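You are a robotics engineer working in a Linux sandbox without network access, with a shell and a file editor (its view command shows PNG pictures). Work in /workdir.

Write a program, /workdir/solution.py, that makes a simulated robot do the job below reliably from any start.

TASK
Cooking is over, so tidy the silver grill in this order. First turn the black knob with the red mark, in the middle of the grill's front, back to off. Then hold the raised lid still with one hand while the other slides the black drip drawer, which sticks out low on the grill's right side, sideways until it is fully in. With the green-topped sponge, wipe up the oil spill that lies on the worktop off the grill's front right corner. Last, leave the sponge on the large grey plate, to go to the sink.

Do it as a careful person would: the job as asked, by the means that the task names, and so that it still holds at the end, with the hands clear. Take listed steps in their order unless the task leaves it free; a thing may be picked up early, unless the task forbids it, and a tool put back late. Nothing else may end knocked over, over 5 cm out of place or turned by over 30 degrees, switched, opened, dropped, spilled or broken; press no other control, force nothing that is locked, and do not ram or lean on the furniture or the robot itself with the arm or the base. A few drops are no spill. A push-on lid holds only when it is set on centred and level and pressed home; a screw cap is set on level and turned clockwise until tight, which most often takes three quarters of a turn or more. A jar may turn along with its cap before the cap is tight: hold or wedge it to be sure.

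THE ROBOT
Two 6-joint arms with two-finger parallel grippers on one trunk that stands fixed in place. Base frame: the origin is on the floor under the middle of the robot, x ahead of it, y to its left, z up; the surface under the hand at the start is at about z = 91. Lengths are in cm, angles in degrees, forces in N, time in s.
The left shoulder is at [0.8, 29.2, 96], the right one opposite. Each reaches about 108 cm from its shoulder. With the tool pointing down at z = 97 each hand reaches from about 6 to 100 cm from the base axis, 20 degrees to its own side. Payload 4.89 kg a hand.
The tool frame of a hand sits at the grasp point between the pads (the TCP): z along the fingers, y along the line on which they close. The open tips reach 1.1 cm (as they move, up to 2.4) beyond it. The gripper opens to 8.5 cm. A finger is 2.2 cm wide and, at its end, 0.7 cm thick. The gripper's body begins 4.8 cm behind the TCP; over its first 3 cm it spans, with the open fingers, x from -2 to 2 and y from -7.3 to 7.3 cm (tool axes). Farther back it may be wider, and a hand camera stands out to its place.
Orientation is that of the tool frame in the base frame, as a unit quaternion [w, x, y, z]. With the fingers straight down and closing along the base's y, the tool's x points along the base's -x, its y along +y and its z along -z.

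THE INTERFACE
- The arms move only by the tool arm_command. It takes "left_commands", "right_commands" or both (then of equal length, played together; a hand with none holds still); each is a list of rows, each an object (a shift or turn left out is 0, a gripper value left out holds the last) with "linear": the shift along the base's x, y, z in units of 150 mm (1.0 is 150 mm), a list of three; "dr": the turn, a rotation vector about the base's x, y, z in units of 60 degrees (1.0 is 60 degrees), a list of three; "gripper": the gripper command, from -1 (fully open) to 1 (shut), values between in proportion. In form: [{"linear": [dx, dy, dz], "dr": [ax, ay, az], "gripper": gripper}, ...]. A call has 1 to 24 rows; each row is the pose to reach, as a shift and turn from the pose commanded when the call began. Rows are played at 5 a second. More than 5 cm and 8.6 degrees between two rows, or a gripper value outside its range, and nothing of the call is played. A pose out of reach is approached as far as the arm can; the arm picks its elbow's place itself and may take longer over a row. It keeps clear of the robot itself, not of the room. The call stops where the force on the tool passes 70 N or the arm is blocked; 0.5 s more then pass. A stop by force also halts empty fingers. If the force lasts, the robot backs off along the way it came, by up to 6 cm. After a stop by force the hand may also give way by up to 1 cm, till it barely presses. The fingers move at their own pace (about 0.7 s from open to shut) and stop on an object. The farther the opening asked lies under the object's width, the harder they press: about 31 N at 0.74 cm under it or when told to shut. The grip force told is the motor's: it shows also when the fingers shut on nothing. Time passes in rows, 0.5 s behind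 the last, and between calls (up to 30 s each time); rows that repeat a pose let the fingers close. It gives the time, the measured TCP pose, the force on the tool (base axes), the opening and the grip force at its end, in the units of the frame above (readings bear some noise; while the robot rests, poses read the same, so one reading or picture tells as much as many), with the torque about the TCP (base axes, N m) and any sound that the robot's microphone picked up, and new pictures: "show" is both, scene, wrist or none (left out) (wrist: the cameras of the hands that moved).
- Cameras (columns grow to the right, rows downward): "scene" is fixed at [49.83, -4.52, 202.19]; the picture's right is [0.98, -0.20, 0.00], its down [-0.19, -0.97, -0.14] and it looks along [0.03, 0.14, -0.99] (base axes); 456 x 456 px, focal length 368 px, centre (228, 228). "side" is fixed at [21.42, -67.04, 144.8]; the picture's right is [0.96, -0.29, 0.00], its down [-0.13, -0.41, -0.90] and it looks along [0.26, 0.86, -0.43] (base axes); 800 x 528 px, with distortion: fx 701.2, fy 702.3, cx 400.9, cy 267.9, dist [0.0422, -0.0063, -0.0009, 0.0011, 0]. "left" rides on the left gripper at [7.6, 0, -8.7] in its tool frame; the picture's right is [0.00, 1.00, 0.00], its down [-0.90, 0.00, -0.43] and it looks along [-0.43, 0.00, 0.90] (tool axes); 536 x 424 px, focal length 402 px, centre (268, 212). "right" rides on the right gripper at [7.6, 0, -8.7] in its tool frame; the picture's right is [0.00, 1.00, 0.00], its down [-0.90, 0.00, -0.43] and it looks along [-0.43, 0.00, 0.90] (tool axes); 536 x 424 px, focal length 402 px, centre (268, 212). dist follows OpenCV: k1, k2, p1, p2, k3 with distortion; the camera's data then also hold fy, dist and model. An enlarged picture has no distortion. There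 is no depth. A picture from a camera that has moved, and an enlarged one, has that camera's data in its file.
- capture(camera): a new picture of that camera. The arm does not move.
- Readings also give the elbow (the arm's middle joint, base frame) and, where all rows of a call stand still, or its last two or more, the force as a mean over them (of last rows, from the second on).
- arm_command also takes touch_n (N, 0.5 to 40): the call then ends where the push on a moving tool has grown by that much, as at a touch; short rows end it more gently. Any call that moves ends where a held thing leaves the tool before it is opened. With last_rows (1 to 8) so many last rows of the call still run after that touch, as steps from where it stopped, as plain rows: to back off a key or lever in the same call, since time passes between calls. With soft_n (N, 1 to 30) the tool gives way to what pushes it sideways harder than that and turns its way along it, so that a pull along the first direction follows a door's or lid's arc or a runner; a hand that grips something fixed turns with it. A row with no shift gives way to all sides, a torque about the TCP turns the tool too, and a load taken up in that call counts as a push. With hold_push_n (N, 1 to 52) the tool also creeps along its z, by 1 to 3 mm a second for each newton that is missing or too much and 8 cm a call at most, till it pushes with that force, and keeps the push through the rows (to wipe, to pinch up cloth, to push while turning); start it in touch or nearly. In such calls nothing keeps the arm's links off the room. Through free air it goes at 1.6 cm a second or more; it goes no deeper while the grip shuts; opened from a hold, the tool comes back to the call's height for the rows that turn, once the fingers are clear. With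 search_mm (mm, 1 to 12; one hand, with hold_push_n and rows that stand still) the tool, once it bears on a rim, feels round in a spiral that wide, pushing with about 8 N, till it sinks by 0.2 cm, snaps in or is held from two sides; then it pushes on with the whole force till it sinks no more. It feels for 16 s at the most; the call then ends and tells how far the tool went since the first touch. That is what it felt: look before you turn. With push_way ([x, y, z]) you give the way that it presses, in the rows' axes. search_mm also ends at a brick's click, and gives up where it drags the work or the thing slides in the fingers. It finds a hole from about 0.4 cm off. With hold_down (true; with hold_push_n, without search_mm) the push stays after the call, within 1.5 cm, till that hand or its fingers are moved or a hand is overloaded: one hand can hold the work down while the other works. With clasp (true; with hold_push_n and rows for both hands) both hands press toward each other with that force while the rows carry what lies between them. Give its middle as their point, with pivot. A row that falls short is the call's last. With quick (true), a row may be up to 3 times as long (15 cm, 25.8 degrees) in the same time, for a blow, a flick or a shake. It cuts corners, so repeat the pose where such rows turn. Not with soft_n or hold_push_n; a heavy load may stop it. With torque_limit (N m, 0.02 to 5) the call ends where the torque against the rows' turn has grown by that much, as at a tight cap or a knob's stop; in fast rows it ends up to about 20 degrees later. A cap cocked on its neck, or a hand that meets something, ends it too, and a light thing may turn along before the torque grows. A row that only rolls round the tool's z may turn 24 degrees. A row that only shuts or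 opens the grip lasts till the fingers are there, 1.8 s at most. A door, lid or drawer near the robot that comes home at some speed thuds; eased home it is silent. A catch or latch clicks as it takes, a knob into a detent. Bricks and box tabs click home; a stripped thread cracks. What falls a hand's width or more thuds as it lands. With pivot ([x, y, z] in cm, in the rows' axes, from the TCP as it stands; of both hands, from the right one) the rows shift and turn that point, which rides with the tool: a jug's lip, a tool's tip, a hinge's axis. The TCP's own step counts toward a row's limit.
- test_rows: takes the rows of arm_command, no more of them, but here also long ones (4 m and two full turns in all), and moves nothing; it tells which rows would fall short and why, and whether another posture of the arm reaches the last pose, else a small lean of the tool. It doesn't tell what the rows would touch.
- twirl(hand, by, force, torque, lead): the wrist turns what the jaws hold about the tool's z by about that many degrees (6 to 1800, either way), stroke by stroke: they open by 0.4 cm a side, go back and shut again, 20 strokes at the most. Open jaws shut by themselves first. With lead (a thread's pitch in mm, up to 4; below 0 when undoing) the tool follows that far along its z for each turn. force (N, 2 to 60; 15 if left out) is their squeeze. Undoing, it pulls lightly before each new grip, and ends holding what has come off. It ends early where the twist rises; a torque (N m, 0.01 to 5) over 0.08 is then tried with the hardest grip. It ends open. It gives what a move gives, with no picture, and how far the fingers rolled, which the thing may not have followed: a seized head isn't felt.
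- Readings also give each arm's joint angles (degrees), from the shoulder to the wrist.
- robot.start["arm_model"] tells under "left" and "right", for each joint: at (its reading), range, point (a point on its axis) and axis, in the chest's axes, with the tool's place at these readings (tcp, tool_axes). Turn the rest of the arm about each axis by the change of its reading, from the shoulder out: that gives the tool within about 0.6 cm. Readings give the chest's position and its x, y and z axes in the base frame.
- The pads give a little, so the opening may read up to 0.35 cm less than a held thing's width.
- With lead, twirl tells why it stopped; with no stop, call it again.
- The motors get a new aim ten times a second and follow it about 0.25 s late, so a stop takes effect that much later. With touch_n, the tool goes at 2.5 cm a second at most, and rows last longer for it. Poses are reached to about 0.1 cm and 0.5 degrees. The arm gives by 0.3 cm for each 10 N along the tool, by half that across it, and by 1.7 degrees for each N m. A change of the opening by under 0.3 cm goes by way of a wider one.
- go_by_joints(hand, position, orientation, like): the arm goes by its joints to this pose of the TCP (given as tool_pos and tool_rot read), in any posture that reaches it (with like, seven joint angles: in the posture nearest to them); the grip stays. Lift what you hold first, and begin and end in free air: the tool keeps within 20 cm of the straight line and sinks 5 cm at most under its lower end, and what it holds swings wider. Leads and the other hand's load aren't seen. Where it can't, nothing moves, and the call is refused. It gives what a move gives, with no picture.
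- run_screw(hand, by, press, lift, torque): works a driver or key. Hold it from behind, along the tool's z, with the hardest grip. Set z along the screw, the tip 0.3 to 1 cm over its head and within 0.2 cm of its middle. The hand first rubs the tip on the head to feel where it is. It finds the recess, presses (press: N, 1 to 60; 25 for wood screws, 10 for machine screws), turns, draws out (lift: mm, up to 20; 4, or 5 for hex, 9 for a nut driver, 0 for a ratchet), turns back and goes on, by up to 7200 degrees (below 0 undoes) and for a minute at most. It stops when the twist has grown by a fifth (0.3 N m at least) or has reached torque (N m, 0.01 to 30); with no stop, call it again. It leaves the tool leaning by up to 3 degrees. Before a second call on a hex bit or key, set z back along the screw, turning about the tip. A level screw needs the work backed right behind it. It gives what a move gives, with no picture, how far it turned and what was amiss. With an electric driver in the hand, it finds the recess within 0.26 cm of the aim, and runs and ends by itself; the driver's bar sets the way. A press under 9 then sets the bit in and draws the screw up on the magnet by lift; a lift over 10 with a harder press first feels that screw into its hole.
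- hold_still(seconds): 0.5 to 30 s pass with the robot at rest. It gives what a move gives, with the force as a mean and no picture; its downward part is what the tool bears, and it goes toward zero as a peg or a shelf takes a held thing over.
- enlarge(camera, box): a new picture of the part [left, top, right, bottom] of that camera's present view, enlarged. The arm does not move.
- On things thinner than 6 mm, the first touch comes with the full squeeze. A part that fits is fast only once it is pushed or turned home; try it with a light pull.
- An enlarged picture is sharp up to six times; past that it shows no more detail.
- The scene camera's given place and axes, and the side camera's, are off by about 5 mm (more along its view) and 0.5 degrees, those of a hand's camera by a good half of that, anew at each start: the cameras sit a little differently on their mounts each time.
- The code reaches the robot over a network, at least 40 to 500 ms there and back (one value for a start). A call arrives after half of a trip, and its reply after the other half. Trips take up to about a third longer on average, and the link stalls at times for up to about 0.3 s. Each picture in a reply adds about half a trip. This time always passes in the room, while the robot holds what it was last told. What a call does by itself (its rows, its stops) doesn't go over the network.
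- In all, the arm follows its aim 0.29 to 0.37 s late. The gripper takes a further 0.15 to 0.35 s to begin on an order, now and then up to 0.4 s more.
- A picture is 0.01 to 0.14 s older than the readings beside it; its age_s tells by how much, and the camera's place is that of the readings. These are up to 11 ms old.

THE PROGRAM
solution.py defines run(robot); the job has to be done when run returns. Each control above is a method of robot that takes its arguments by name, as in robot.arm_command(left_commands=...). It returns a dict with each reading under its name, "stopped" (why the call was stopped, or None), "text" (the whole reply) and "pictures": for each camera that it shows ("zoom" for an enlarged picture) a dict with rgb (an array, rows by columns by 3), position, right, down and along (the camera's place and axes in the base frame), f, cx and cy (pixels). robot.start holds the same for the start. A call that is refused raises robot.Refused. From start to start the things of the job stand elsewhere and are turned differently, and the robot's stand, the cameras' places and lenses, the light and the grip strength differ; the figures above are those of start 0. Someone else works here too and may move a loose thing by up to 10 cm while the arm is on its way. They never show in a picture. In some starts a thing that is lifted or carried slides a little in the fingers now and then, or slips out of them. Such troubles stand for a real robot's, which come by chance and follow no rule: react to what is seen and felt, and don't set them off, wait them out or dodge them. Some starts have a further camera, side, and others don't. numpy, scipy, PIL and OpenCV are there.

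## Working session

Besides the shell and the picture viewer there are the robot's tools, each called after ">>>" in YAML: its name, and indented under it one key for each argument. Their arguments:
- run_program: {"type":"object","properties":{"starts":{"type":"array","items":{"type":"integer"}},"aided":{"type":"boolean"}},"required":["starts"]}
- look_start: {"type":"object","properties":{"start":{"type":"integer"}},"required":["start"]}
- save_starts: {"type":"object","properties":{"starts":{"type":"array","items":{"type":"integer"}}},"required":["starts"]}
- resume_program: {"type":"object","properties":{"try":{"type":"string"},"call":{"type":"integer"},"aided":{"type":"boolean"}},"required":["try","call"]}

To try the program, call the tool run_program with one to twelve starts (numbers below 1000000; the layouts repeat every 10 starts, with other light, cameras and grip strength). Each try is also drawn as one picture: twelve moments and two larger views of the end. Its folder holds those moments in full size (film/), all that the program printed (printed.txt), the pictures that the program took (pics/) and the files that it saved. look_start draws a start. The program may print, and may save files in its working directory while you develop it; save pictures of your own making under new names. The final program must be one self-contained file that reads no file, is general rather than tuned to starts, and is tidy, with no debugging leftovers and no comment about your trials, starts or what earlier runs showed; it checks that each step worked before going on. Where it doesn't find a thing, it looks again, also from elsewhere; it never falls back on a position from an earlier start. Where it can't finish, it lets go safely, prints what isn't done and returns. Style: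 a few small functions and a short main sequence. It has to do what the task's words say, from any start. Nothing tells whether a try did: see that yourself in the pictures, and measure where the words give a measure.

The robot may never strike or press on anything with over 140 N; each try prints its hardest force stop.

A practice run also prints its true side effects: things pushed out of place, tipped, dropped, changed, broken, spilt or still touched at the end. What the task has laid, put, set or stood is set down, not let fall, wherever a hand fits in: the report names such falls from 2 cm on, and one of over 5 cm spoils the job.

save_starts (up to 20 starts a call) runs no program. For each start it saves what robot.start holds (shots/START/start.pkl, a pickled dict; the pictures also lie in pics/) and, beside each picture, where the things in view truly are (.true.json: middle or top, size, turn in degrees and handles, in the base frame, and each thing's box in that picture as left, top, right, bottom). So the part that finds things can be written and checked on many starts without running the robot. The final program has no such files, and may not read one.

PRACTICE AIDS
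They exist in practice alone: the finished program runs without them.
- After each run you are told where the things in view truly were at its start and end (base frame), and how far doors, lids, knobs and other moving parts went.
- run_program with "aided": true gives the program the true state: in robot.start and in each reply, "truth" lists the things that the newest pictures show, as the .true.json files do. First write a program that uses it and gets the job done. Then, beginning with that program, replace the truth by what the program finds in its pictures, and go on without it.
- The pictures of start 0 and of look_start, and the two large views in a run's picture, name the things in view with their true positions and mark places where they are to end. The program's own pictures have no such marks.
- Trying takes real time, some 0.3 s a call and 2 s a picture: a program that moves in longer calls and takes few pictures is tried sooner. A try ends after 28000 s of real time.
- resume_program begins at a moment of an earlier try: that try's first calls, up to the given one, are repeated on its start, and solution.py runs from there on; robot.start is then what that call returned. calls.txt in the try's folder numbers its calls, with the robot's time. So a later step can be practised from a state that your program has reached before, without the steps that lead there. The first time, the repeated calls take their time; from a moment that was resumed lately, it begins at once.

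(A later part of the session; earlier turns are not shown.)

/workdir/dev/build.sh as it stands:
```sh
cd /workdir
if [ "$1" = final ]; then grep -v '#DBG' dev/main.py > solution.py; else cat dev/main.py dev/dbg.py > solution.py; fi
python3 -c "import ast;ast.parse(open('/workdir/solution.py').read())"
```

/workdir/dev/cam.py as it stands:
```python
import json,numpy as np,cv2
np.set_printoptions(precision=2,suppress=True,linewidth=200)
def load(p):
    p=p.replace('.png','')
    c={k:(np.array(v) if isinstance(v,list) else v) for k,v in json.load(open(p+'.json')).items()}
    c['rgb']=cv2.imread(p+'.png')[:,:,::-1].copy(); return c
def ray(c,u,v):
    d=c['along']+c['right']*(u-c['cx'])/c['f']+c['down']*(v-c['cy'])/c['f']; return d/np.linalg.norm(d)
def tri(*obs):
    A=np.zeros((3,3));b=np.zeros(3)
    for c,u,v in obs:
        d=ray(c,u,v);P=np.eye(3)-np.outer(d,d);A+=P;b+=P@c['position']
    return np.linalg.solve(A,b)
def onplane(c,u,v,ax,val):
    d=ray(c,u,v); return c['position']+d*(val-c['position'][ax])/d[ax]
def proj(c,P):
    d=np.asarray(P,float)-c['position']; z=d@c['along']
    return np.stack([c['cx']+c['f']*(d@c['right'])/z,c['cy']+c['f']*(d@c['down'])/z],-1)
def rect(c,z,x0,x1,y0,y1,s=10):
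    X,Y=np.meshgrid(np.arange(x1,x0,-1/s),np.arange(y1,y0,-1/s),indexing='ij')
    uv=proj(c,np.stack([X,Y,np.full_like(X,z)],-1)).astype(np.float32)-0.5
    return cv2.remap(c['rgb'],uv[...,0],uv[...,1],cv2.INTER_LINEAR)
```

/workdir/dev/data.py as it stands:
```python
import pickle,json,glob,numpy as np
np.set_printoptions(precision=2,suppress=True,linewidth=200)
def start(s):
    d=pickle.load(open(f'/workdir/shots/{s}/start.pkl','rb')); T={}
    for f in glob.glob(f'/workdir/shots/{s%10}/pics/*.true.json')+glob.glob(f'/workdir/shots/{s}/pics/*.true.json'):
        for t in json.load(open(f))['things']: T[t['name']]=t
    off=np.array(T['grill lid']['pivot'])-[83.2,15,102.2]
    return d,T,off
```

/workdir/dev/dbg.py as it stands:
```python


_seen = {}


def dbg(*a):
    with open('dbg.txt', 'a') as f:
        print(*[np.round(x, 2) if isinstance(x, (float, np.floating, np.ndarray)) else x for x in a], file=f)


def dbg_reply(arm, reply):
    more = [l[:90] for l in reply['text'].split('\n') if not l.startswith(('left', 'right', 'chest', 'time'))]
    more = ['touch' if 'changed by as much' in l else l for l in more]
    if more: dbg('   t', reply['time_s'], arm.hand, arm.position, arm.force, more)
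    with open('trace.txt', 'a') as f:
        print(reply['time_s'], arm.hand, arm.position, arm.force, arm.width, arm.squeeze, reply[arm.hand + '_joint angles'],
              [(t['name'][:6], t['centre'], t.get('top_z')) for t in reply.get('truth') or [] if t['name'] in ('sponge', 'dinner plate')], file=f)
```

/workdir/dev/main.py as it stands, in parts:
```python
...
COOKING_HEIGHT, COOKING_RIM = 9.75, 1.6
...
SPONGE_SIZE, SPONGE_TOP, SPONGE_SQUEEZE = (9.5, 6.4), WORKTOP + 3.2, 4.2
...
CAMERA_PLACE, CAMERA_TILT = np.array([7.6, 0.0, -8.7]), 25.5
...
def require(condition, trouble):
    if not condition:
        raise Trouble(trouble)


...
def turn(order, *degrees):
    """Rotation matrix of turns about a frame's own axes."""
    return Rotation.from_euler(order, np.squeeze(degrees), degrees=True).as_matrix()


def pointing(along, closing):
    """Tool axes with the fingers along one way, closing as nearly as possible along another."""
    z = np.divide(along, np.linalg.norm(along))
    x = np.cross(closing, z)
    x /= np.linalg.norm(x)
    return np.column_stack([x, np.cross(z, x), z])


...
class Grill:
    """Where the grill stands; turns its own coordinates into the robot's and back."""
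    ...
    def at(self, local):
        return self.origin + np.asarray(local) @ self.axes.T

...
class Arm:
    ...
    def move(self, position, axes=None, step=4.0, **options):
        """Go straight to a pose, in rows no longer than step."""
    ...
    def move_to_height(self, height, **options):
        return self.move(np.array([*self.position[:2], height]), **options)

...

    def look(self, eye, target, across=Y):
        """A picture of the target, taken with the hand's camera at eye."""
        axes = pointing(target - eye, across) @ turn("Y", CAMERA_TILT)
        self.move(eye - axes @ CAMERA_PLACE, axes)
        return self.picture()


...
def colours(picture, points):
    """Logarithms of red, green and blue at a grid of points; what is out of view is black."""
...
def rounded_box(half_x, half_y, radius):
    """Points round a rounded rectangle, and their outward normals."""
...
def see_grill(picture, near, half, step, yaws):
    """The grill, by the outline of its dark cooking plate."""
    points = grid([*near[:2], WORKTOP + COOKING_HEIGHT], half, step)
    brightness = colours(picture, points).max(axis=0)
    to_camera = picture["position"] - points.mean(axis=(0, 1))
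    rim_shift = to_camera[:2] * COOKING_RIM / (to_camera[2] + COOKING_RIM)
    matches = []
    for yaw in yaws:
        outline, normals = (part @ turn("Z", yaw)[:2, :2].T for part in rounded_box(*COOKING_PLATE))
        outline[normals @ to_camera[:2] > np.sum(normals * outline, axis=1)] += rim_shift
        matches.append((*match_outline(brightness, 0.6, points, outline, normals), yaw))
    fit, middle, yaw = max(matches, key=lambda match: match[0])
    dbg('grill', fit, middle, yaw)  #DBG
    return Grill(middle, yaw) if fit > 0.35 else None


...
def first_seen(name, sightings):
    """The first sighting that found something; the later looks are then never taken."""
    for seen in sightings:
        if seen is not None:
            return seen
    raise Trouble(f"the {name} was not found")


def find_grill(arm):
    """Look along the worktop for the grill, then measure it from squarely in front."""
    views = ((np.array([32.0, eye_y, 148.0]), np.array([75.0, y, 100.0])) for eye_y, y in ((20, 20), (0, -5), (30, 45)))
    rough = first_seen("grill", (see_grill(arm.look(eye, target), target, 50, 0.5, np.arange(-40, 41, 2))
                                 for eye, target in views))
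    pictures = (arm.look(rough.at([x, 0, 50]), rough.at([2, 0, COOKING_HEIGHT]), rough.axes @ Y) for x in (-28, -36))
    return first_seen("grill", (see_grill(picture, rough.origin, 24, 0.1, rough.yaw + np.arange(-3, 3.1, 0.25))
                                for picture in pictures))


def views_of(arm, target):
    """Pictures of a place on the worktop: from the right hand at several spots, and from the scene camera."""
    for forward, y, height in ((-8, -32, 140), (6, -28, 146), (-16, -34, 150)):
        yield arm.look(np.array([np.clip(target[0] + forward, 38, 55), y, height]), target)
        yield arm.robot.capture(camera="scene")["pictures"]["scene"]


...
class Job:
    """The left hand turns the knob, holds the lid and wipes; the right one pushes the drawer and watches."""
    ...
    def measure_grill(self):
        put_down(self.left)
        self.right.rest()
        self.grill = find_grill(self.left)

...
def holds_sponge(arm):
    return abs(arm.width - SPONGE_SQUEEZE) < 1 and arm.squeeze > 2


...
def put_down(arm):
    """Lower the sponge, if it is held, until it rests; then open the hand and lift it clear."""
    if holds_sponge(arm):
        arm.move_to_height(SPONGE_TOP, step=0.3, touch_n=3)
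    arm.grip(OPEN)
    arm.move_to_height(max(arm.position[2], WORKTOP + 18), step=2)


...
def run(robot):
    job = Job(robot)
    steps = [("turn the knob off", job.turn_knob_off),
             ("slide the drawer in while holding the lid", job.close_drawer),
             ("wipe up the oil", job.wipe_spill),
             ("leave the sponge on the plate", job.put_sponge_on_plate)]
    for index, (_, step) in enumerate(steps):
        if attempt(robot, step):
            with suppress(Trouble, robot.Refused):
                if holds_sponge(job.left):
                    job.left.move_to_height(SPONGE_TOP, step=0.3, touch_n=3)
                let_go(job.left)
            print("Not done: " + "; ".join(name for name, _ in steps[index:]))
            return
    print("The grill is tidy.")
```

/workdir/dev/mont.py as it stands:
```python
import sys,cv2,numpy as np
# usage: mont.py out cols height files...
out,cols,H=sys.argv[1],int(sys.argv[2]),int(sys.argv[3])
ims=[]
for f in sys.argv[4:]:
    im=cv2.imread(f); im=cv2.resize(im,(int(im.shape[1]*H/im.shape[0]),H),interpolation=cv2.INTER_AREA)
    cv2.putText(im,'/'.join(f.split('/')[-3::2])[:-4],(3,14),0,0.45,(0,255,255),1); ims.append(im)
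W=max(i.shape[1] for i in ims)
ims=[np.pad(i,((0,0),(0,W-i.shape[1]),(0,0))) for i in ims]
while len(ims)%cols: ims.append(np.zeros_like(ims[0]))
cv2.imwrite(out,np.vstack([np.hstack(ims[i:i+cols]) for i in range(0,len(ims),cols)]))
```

```bash
cd /workdir && for r in runs/012_*; do echo == $r; ls $r/pics | head -60 | tr '\n' ' '; echo; cat $r/dbg.txt | head -24; done; cat runs/012_start8/printed.txt | head -60
```

```text
== runs/012_start3
000_left.json 000_left.png 000_right.json 000_right.png 000_scene.json 000_scene.png 000_side.json 000_side.png 006_left.json 006_left.png 008_left.json 008_left.png 011_right.json 011_right.png 020_left.json 020_left.png 041_left.json 041_left.png 052_left.json 052_left.png 054_left.json 054_left.png 057_left.json 057_left.png 090_right.json 090_right.png 092_right.json 092_right.png 094_right.json 094_right.png 098_left.json 098_left.png 100_left.json 100_left.png 138_right.json 138_right.png 144_right.json 144_right.png 151_right.json 151_right.png 153_right.json 153_right.png 
grip left 8.5 8.49 0.1 [-0.1 -0.3 -0.6] [ 34.12  18.46 138.28]
grill 0.73 [ 76.    19.5  100.75] 0
grill 0.54 [ 75.9   19.2  100.75] 0.0
sponge 56.62 [44.86  5.02] [9.12 6.29] 29.74
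grip left 2.2 2.27 0.2 [-0.6  0.4 -0.6] [ 44.01  14.96 122.02]
knob 1.55 148 [61.73 20.46 95.22] 74.87
lamp 0 1.0
   t 35.1 left [59.93 20.09 96.88] [-0.7 -0.3  0.3] ['touch']
knob depth 0.18 [-0.7 -0.3  0.3]
grip left 0 1.0 32.2 [-4.7 -1.7  0.4] [59.78 19.99 96.77]
eased [-3.2 -1.5  0.5] [59.78 19.99 96.76]
turned [-1.5 -0.6 -0.8] 1.0
turned [-4.1 -0.1 -8.4] 1.0
eased [-3.2 -0.4 -7.5] [59.77 20.36 96.79]
eased [-1.5  0.5 -3.8] [59.76 20.36 96.75]
turned [ 0.2 -3.4 -2.1] 0.91
   t 47.6 left [59.69 20.63 96.51] [ 0.6 -4.6 -0.3] ['heard: click']
turned [ 0.6 -4.6 -0.3] 0.91
grip left 2.2 2.22 0.1 [0.3 0.  0.1] [59.67 20.74 96.5 ]
knob 0.88 119 [61.74 20.48 95.3 ] 0.83
lamp 0 113.46
grip left 8.5 8.49 0.1 [ 0.   0.7 -0.1] [ 35.99  19.98 134.03]
grill 0.72 [ 76.    19.5  100.75] 0
grill 0.57 [ 75.9   19.2  100.75] 0.0
== runs/012_start5
000_left.json 000_left.png 000_right.json 000_right.png 000_scene.json 000_scene.png 000_side.json 000_side.png 006_left.json 006_left.png 008_left.json 008_left.png 011_right.json 011_right.png 020_left.json 020_left.png 040_left.json 040_left.png 050_left.json 050_left.png 053_left.json 053_left.png 055_left.json 055_left.png 088_right.json 088_right.png 091_right.json 091_right.png 093_right.json 093_right.png 096_left.json 096_left.png 099_left.json 099_left.png 136_right.json 136_right.png 143_right.json 143_right.png 150_right.json 150_right.png 152_right.json 152_right.png 
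grip left 8.5 8.52 0.1 [ 0.2  0.4 -0.6] [ 32.33  21.47 133.63]
grill 0.67 [ 86.    30.5  100.75] 0
grill 0.55 [ 85.6   29.7  100.75] -0.25
sponge 53.81 [53.44 19.09] [6.08 9.  ] 42.88
grip left 2.2 2.16 0.1 [ 0.2 -0.3  0.8] [ 44.01  14.96 122.01]
knob 1.85 121 [71.52 30.17 95.74] 74.59
lamp 139 265.0
   t 39.7 left [69.94 29.79 96.89] [-0.6  0.8  0.4] ['touch']
knob depth 0.45 [-0.6  0.8  0.4]
grip left 0 0.96 41.1 [-1.7 -1.2  0.4] [69.82 29.71 96.79]
turned [-2.7 -4.7  1. ] 0.96
eased [-2.9 -1.5  0.7] [69.83 29.96 96.88]
turned [0.1 0.1 0.7] 0.96
turned [ 0.1  0.  -0.1] 0.96
   t 50.9 left [69.8  30.66 96.77] [-0.5  3.2  0.1] ['heard: click']
turned [-0.5  3.2  0.1] 0.96
grip left 2.2 2.18 0.1 [0.4 0.1 0.5] [69.85 30.54 96.76]
knob 0.79 91 [71.53 30.22 95.8 ] 3.03
lamp 0 89.04
grip left 8.5 8.51 0.0 [-0.5  0.6  1. ] [ 36.01  19.98 133.96]
grill 0.68 [ 85.5   30.5  100.75] 0
grill 0.54 [ 85.6   29.7  100.75] 0.0
handle 0.42 19.4 [108.76  29.7  131.35]
grip left 5.0 5.04 0.0 [ 0.3  0.2 -0.1] [ 75.95  29.6  126.09]
== runs/012_start6
000_left.json 000_left.png 000_right.json 000_right.png 000_scene.json 000_scene.png 000_side.json 000_side.png 006_left.json 006_left.png 008_left.json 008_left.png 010_right.json 010_right.png 019_left.json 019_left.png 038_left.json 038_left.png 049_left.json 049_left.png 051_left.json 051_left.png 054_left.json 054_left.png 088_right.json 088_right.png 090_right.json 090_right.png 092_right.json 092_right.png 096_left.json 096_left.png 098_left.json 098_left.png 136_right.json 136_right.png 142_right.json 142_right.png 149_right.json 149_right.png 151_right.json 151_right.png 
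grip left 8.5 8.51 0.0 [0.2 0.1 0.3] [ 32.64  20.99 137.4 ]
grill 0.73 [ 70.5   15.   100.75] 0
grill 0.51 [ 70.4   14.7  100.75] 0.25
sponge 58.62 [36.42  1.84] [6.5 9. ] 90.0
grip left 2.2 2.26 0.0 [ 0.6 -0.2  0.4] [ 44.    14.99 122.01]
knob 1.75 128 [56.33 15.07 95.77] 73.74
lamp 98 265.0
   t 35.6 left [54.84 14.87 96.59] [-1.5  0.8 -0.1] ['touch']
knob depth 0.7 [-1.5  0.8 -0.1]
grip left 0 0.98 26.9 [0.6 3.1 3. ] [54.83 14.95 96.72]
turned [2.5 1.7 1.9] 0.98
turned [-0.3  4.8  1.5] 0.98
eased [0.5 0.1 0.1] [54.83 15.32 96.72]
turned [-1.  -0.9 -4. ] 0.98
   t 46.4 left [54.78 15.64 96.54] [-2.4 -1.   0.6] ['heard: click']
turned [-2.4 -1.   0.6] 0.98
grip left 2.2 2.24 0.2 [-0.7  0.5  0. ] [54.84 15.63 96.6 ]
knob 0.88 98 [56.34 15.11 95.84] 0.88
lamp 0 99.25
grip left 8.5 8.49 0.0 [-1.3 -0.3 -0.8] [ 36.02  19.99 134.  ]
grill 0.73 [ 70.5   15.   100.75] 0
grill 0.52 [ 70.5   14.7  100.75] -0.25
handle 0.44 20.1 [ 94.02  14.6  131.22]
grip left 5.0 5.03 0.0 [-0.1  0.6 -0.4] [ 60.77  14.87 126.27]
== runs/012_start8
000_left.json 000_left.png 000_right.json 000_right.png 000_scene.json 000_scene.png 000_side.json 000_side.png 006_left.json 006_left.png 008_left.json 008_left.png 011_right.json 011_right.png 013_right.json 013_right.png 015_right.json 015_right.png 018_left.json 018_left.png 020_left.json 020_left.png 042_left.json 042_left.png 065_left.json 065_left.png 076_left.json 076_left.png 079_left.json 079_left.png 081_left.json 081_left.png 112_left.json 112_left.png 114_left.json 114_left.png 117_left.json 117_left.png 145_right.json 145_right.png 148_right.json 148_right.png 150_right.json 150_right.png 153_left.json 153_left.png 155_left.json 155_left.png 191_right.json 191_right.png 197_right.json 197_right.png 204_right.json 204_right.png 206_right.json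 206_right.png 
grip left 8.5 8.51 0.1 [ 0.5 -0.5  1.1] [ 37.88  28.55 136.01]
grill 0.68 [ 75.    24.5  100.75] 0
grill 0.4 [ 74.6   23.9  100.75] -0.5
sponge 54.69 [51.46 17.18] [9.24 6.03] 49.9
oil [(35.0, [62.8, -9.3])]
plate 0.8 [36.93 52.79 93.4 ]
sponge 57.98 [51.67 17.49] [9.28 6.32] 49.4
sponge 58.6 [51.68 17.59] [9.36 6.36] 49.4
grip left 4.2 4.33 7.0 [-0.5  0.1  4.1] [51.67 17.38 94.41]
   t 41.2 left [46.64  9.17 94.79] [-0.7 -0.1  1.5] ['touch']
grip left 8.5 8.53 0.0 [ 1.2  0.4 -0.8] [46.63  9.17 94.8 ]
grip left 2.2 2.15 0.0 [-0.4  0.1 -0.3] [ 43.94  15.02 121.96]
knob 1.81 107 [60.68 25.51 96.54] 74.4
lamp 96 265.0
   t 74.7 left [59.83 25.35 96.39] [-0.9 -0.5  0.6] ['touch']
knob depth 1.48 [-0.9 -0.5  0.6]
grip left 0 1.0 23.9 [2.1 3.2 4.7] [59.89 25.4  96.55]
eased [1.7 1.1 1.4] [59.89 25.4  96.56]
turned [4.  0.2 0.7] 1.0
turned [ 2.7 -3.1 -2.9] 1.0
eased [-0.8 -1.9 -3.3] [59.84 25.62 96.38]
turned [-3.2 -6.  -0.9] 1.0
eased [-1.1 -4.9  0.6] [59.81 25.7  96.25]
eased [-1.2 -1.2 -2.5] [59.81 25.69 96.26]
Trouble: the drawer did not go fully in
The grill is tidy.
```

```bash
cd /workdir && cat > /tmp/ov.py <<'E'
import sys; sys.path.insert(0,'/workdir/dev'); sys.path.insert(0,'/workdir')
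import cam, cv2, numpy as np, solution as S
S.dbg=print
ims=[]
for r,off in (('012_start3',(5,5)),('012_start5',(15,15)),('012_start6',(0,0)),('012_start8',(5,10))):
    c=cam.load(f'runs/{r}/pics/008_left.png')
    mid=np.array([70.3,15])+off
    im=cam.rect(c,100.75,mid[0]-18,mid[0]+18,mid[1]-20,mid[1]+20,14).copy()
    im=np.clip(im*1.6,0,255).astype(np.uint8)
    o,n=S.rounded_box(*S.COOKING_PLATE)
    for p in o[::3]:
        cv2.circle(im,(int((20-p[1])*14),int((18-p[0])*14)),1,(255,0,0),-1)
    ims.append(im)
cv2.imwrite('pics/a.png',np.vstack([np.hstack(ims[:2]),np.hstack(ims[2:])])[:,:,::-1])
E
python3 /tmp/ov.py; python3 dev/mont.py pics/b.png 2 424 runs/012_*/pics/008_left.png
```

```text
(no output)
```

View /workdir/pics/a.png

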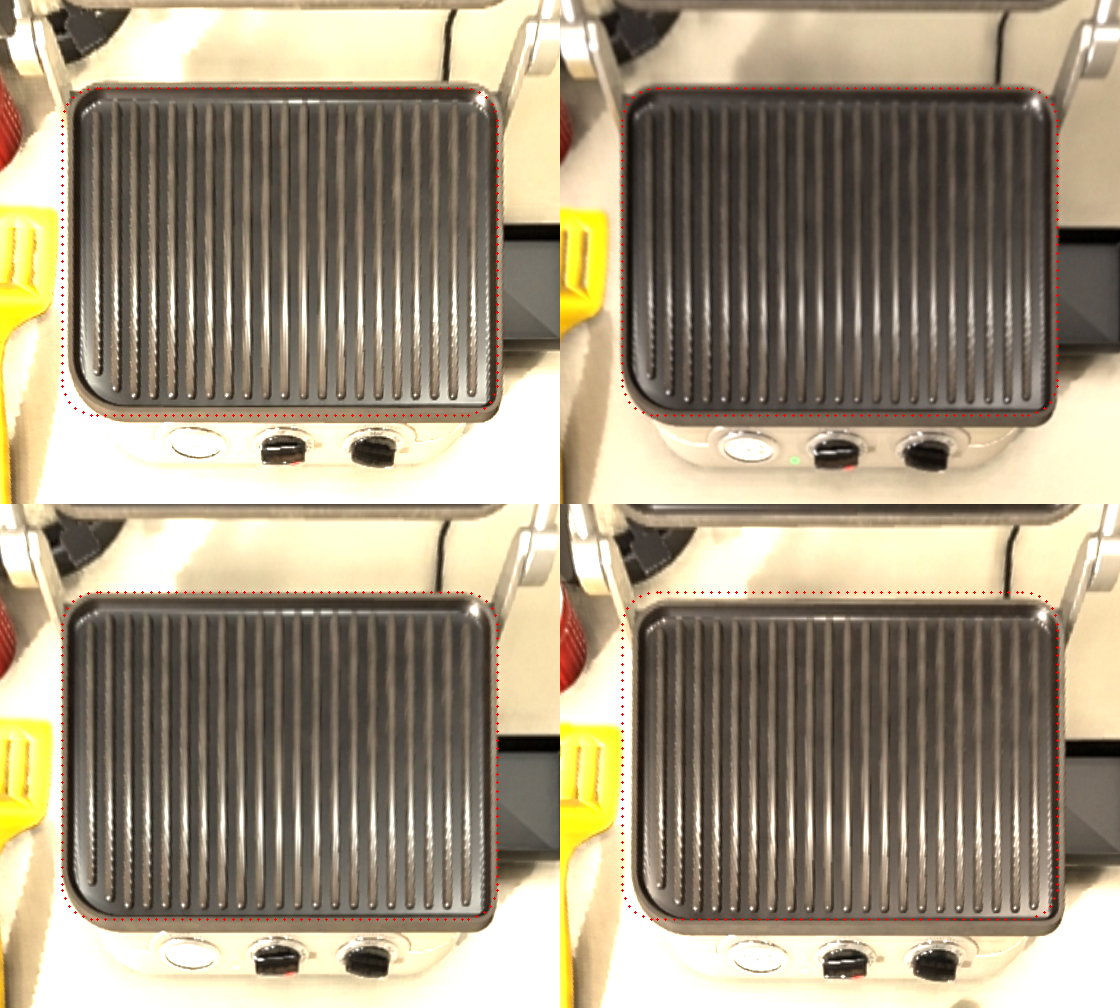

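View /workdir/pics/b.png

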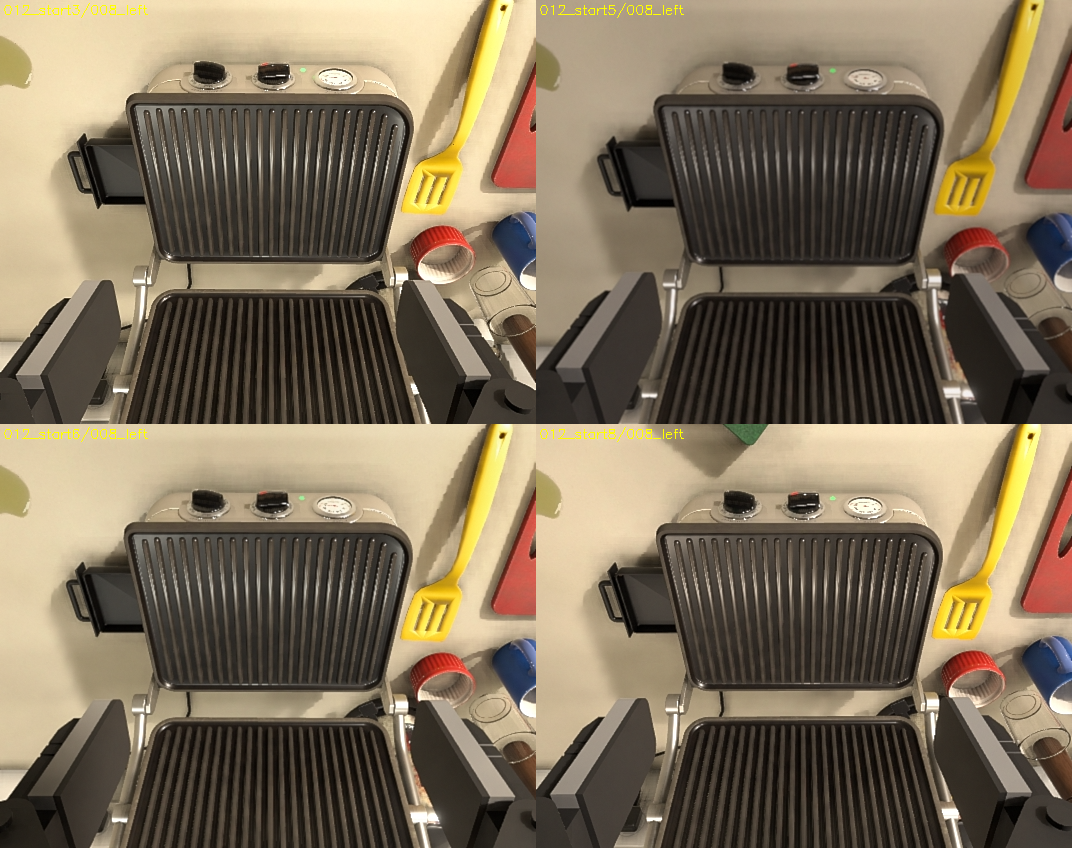

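```bash
cd /workdir && cat dev/kin.py; python3 - <<'E'
import sys; sys.path.insert(0,'dev')
from data import *
d,T,off=start(0)
for h in ('left','right'):
    print(h); 
    m=d['arm_model'][h]
    print(m if not isinstance(m,dict) else {k:v for k,v in m.items()})
for k,v in T.items(): print(k,{a:b for a,b in v.items() if a not in('box','name')})
E
```

```text
import numpy as np, pickle
from scipy.spatial.transform import Rotation as Rot
from scipy.optimize import least_squares
M=pickle.load(open('/workdir/shots/0/start.pkl','rb'))['arm_model']
def unit(v): v=np.asarray(v,float); return v/np.linalg.norm(v)
def frame(z,y):
    z=unit(z); y=unit(np.asarray(y,float)-z*np.dot(y,z)); return np.column_stack([np.cross(y,z),y,z])
def fk(h,q):
    m=M[h]; R=np.eye(3); t=np.zeros(3); pts=[]; ax=[]
    for i in range(7):
        p=np.array(m['point'][i]); a=np.array(m['axis'][i])
        pts.append(R@p+t+[0,0,96]); ax.append(R@a)
        if i==2: continue
        Q=Rot.from_rotvec(a*np.radians(q[i]-m['at'][i])).as_matrix()
        t=t+R@(p-Q@p); R=R@Q
    return R@np.array(m['tcp'])+t+[0,0,96], R@np.array(m['tool_axes']).T, np.array(pts), np.array(ax)
def ik(h,p,R,q0):
    def f(x):
        q=np.insert(x,2,0); P,Q,_,_=fk(h,q)
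        return np.r_[P-p,30*Rot.from_matrix(Q@R.T).as_rotvec()]
    r=least_squares(f,np.delete(np.array(q0,float),2))
    return np.insert(r.x,2,0),np.linalg.norm(r.fun)
if __name__=='__main__':
    np.set_printoptions(precision=1,suppress=True,linewidth=200)
    print(fk('left',[27.1,20.3,0,139.1,225,114.7,-169])[0])
    a=np.array([np.cos(np.radians(10)),0,-np.sin(np.radians(10))]); up=np.array([np.sin(np.radians(10)),0,np.cos(np.radians(10))])
    for off in [(0,0),(5,10),(10,10),(15,15)]:
        K=np.array([57.1+off[0],15.1+off[1],95.8])
        for h in ['right','left']:
          for beta in [10,20]:
            for ang in [80,0]:
                R0=frame(a,[0,-1,0])
                R=R0@Rot.from_euler('ZYX',[ang,-beta,-10],degrees=True).as_matrix()
                q,e=ik(h,K-R[:,2]*2.4,R,[45,30,0,90,20,-120,0])
                print(off,h,beta,ang,'z',(R[:,2]*100).round(),q,round(e,2),fk(h,q)[2][4:6].ravel())
left
{'at': [21.97, -8.9, 0.0, 68.49, 59.59, 89.99, 21.96], 'range': [[-170.0, 170.0], [-95.0, 112.0], [0.0, 0.0], [2.0, 164.0], [-66.0, 273.0], [-170.0, 170.0], [-175.0, 175.0]], 'point': [[6.0, 42.0, 0.0], [0.84, 29.2, 0.0], [0.84, 29.2, 0.0], [-0.36, 43.81, 41.99], [30.99, 31.16, 61.83], [26.24, 19.38, 61.83], [35.52, 15.64, 51.83]], 'axis': [[0.0, 0.0, -1.0], [0.3741, 0.9274, 0.0], [0.0, 0.0, 0.0], [0.3741, 0.9274, 0.0], [-0.3741, -0.9274, 0.0], [0.9274, -0.3741, -0.0001], [0.0001, 0.0001, 1.0]], 'slides': [False, False, False, False, False, False, False], 'tcp': [35.52, 15.64, 37.62], 'tool_axes': [[-1.0, 0.0002, 0.0001], [0.0002, 1.0, -0.0001], [-0.0001, -0.0001, -1.0]]}
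right
{'at': [26.79, -3.28, 0.0, 63.63, 60.36, 90.0, 26.8], 'range': [[-170.0, 170.0], [-95.0, 112.0], [0.0, 0.0], [2.0, 164.0], [-66.0, 273.0], [-170.0, 170.0], [-175.0, 175.0]], 'point': [[6.0, -42.0, 0.0], [-0.22, -29.68, 0.0], [-0.22, -29.68, 0.0], [3.51, -42.47, 42.43], [33.93, -27.12, 61.82], [28.2, -15.78, 61.82], [37.13, -11.27, 51.82]], 'axis': [[0.0, 0.0, 1.0], [-0.4507, 0.8927, 0.0], [0.0, 0.0, 0.0], [-0.4507, 0.8927, 0.0], [0.4507, -0.8927, 0.0], [-0.8927, -0.4507, -0.0001], [0.0001, 0.0, -1.0]], 'slides': [False, False, False, False, False, False, False], 'tcp': [37.13, -11.27, 37.62], 'tool_axes': [[-1.0, 0.0002, -0.0001], [0.0002, 1.0, 0.0], [0.0001, 0.0, -1.0]]}
function dial {'centre': [57.2, 15.1, 95.7], 'handles': [[56.9, 15.1, 95.8]], 'moves': 'turns', 'axis': [0.98, 0.0, -0.17], 'pivot': [58.1, 15.1, 95.6], 'now': 80.5, 'shut_open': [0.0, 80.0]}
grill lid {'centre': [90.1, 15.0, 120.4], 'handles': [[93.8, 15.0, 131.2]], 'moves': 'turns', 'axis': [0.0, 1.0, 0.0], 'pivot': [83.2, 15.0, 102.2], 'now': 90.0, 'shut_open': [0.0, 90.0]}
drip drawer {'centre': [72.0, -5.2, 92.9], 'handles': [[72.0, -12.1, 93.4]], 'moves': 'slides', 'axis': [0.0, -1.0, 0.0], 'now': 9.0, 'shut_open': [0.0, 9.5]}
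sponge {'centre': [43.0, 6.4, 92.6], 'corners': [[46.4, 2.2, 92.7], [45.6, 11.1, 93.9], [39.6, 10.6, 91.3], [40.4, 1.7, 91.3]], 'top_z': 94.2}
dinner plate {'centre': [37.0, 31.0, 92.2], 'size': [27.0, 26.6, 2.5], 'yaw': -90.0, 'tilt': 0, 'foot_top_z': [91.0, 93.5]}
heat dial {'centre': [57.2, 8.0, 95.6], 'handles': [[56.8, 8.0, 95.7]], 'moves': 'turns', 'axis': [0.98, 0.0, -0.17], 'pivot': [58.1, 8.0, 95.5], 'now': 216.0, 'shut_open': [0.0, 216.0]}
```

```bash
cd /workdir && cp dev/main.py dev/main_v1.py && python3 - <<'E'
import re
s=open('dev/main.py').read()
s=s.replace('''    def look(self, eye, target, across=Y):
        """A picture of the target, taken with the hand's camera at eye."""
        axes = pointing(target - eye, across) @ turn("Y", CAMERA_TILT)
        self.move(eye - axes @ CAMERA_PLACE, axes)
        return self.picture()
''','''    def aim(self, eye, target, across):
        """Bring the hand's camera to eye, facing the target, with the picture's rows running across."""
        axes = pointing(target - eye, across) @ turn("Y", CAMERA_TILT)
        self.move(eye - axes @ CAMERA_PLACE, axes)

    def look(self, eye, target, across=Y):
        self.aim(eye, target, across)
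        return self.picture()
''')
s=s.replace('''    brightness = colours(picture, points).max(axis=0)
    to_camera''','''    rib = np.ones([2 * round(0.6 / step) + 1] * 2)
    brightness = cv2.morphologyEx(colours(picture, points).max(axis=0), cv2.MORPH_OPEN, rib)
    to_camera''')
a=s.index('def find_grill(arm):'); b=s.index('def views_of(')
s=s[:a]+'''def find_grill(arm):
    """Look along the worktop for the grill; then measure it twice, rolling the camera so that its errors cancel."""
    views = ((np.array([32.0, eye_y, 148.0]), np.array([75.0, y, 100.0])) for eye_y, y in ((20, 20), (0, -5), (30, 45)))
    rough = first_seen("grill", (see_grill(arm.look(eye, target), target, 50, 0.5, np.arange(-40, 41, 2))
                                 for eye, target in views))
    eye, target, seen = rough.at([-28, 0, 50]), rough.at([0, 0, COOKING_HEIGHT]), []
    for across in (X, -X):
        picture = arm.look(eye, target, rough.axes @ across)
        arm.aim(eye, target, rough.axes @ Y)
        seen.append(see_grill(picture, target, 24, 0.1, rough.yaw + np.arange(-3, 3.1, 0.25)))
    require(all(seen), "the grill could not be measured")
    return Grill(np.mean([grill.origin for grill in seen], axis=0), np.mean([grill.yaw for grill in seen]))


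'''+s[b:]
s=s.replace('''                if holds_sponge(job.left):
                    job.left.move_to_height(SPONGE_TOP, step=0.3, touch_n=3)
                let_go(job.left)
''','''                put_down(job.left)
''')
open('dev/main.py','w').write(s)
E
sh dev/build.sh
python3 - <<'E'
import sys; sys.path.insert(0,'dev'); sys.path.insert(0,'.')
import numpy as np, solution as S, kin
np.set_printoptions(precision=1,suppress=True,linewidth=200)
for off in [(0,0),(5,10),(15,15),(0,15),(0,-15)]:
    g=S.Grill(np.array([70.3,15])+off,0)
    eye,t=g.at([-28,0,50]),g.at([0,0,9.75])
    for ac in (S.X,S.Y,-S.X):
        ax=S.pointing(t-eye,ac)@S.turn('Y',S.CAMERA_TILT); p=eye-ax@S.CAMERA_PLACE
        q,e=kin.ik('left',p,ax,[15,-5,0,70,60,90,15+ac[0]*60]); 
        if e>.1: q,e=kin.ik('left',p,ax,[15,-5,0,70,60,90,15-ac[0]*60])
        print(off,ac,p,q,round(e,2),kin.fk('left',q)[2][4:6].ravel())
E
```

```text
(0, 0) [1. 0. 0.] [ 48.7  11.9 131.9] [ 38.    1.1   0.   74.9  86.9 131.  -48. ] 0.0 [ 36.2  17.5 147.9  28.4   7.5 147.9]
(0, 0) [0. 1. 0.] [ 51.2  15.  133.6] [17.4  3.4  0.  60.  72.3 92.8 17.2] 0.0 [ 41.7  30.1 156.   37.9  18.  156. ]
(0, 0) [-1. -0. -0.] [ 48.7  18.1 131.9] [  0.1 -22.4   0.   99.4 111.9  64.6  90.1] 0.0 [ 28.   41.2 144.1  28.   28.5 144.1]
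(5, 10) [1. 0. 0.] [ 53.7  21.9 131.9] [ 24.2  -4.2   0.   82.8 100.2 127.2 -65. ] 0.0 [ 37.9  26.9 146.1  32.7  15.3 146.1]
(5, 10) [0. 1. 0.] [ 56.2  25.  133.6] [ 4.4  3.4  0.  60.1 72.8 90.7  4.3] 0.0 [ 43.4  38.4 155.9  42.4  25.8 155.9]
(5, 10) [-1. -0. -0.] [ 53.7  28.1 131.9] [-16.7 -19.7   0.   95.9 102.8  55.9  73.5] 0.0 [ 29.   48.1 145.3  32.6  36.  145.3]
(15, 15) [1. 0. 0.] [ 63.7  26.9 131.9] [ 14.5   3.6   0.   76.5 108.  123.1 -75.8] 0.0 [ 45.8  31.  145.1  42.6  18.7 145.1]
(15, 15) [0. 1. 0.] [ 66.2  30.  133.6] [-1.4 16.2  0.  44.6 70.2 89.8 -1.4] 0.0 [ 52.1  42.4 155.9  52.4  29.7 155.9]
(15, 15) [-1. -0. -0.] [ 63.7  33.1 131.9] [-19.2  -6.    0.   85.2 104.2  54.8  70.7] 0.0 [ 38.4  52.5 145.6  42.6  40.5 145.6]
(0, 15) [1. 0. 0.] [ 48.7  26.9 131.9] [ 20.4 -13.9   0.   91.5 101.7 125.7 -69.3] 0.0 [ 32.   31.5 145.7  27.6  19.6 145.7]
(0, 15) [0. 1. 0.] [ 51.2  30.  133.6] [-2.  -5.5  0.  68.8 72.6 89.7 -1.9] 0.0 [ 37.   42.4 155.9  37.4  29.7 155.9]
(0, 15) [-1. -0. -0.] [ 48.7  33.1 131.9] [-29.2 -27.2   0.   97.9  88.6  51.1  59. ] 0.0 [ 21.7  50.  146.7  27.9  38.9 146.7]
(0, -15) [1. 0. 0.] [ 48.7  -3.1 131.9] [ 49.2  20.8   0.   48.3  70.  132.2 -32.9] 0.0 [ 39.3   2.3 149.7  29.6  -6.  149.7]
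(0, -15) [0. 1. 0.] [ 51.2   0.  133.6] [32.3 18.8  0.  40.7 67.4 95.  32. ] 0.0 [ 45.7  16.  156.2  38.9   5.3 156.2]
(0, -15) [-1. -0. -0.] [ 48.7   3.1 131.9] [ 24.5  -9.6   0.   91.8 123.3  79.7 110.2] 0.0 [ 34.6  28.2 143.2  29.3  16.7 143.2]
```

```bash
cd /workdir && sed -i 's/rough.at(\[-28, 0, 50\]), rough.at(\[0, 0, COOKING_HEIGHT\])/rough.at([-26, -4, 50]), rough.at([0, 0, COOKING_HEIGHT])/' dev/main.py && sh dev/build.sh && cat >> solution.py <<'E'

def run(robot):
    global dbg
    dbg=lambda *a: print(*[np.round(x, 2) if isinstance(x, (float, np.floating, np.ndarray)) else x for x in a]) if a[0] in ('grill',) else None
    job=Job(robot); job.measure_grill()
    lid=[t for t in robot.start['truth'] if t['name']=='grill lid']
    print('ERR', (job.grill.origin[:2]-[70.3,15]-(np.array(lid[0]['pivot'][:2])-[83.2,15] if lid else 0)).round(2), job.grill.yaw)
E
```

```text
(no output)
```

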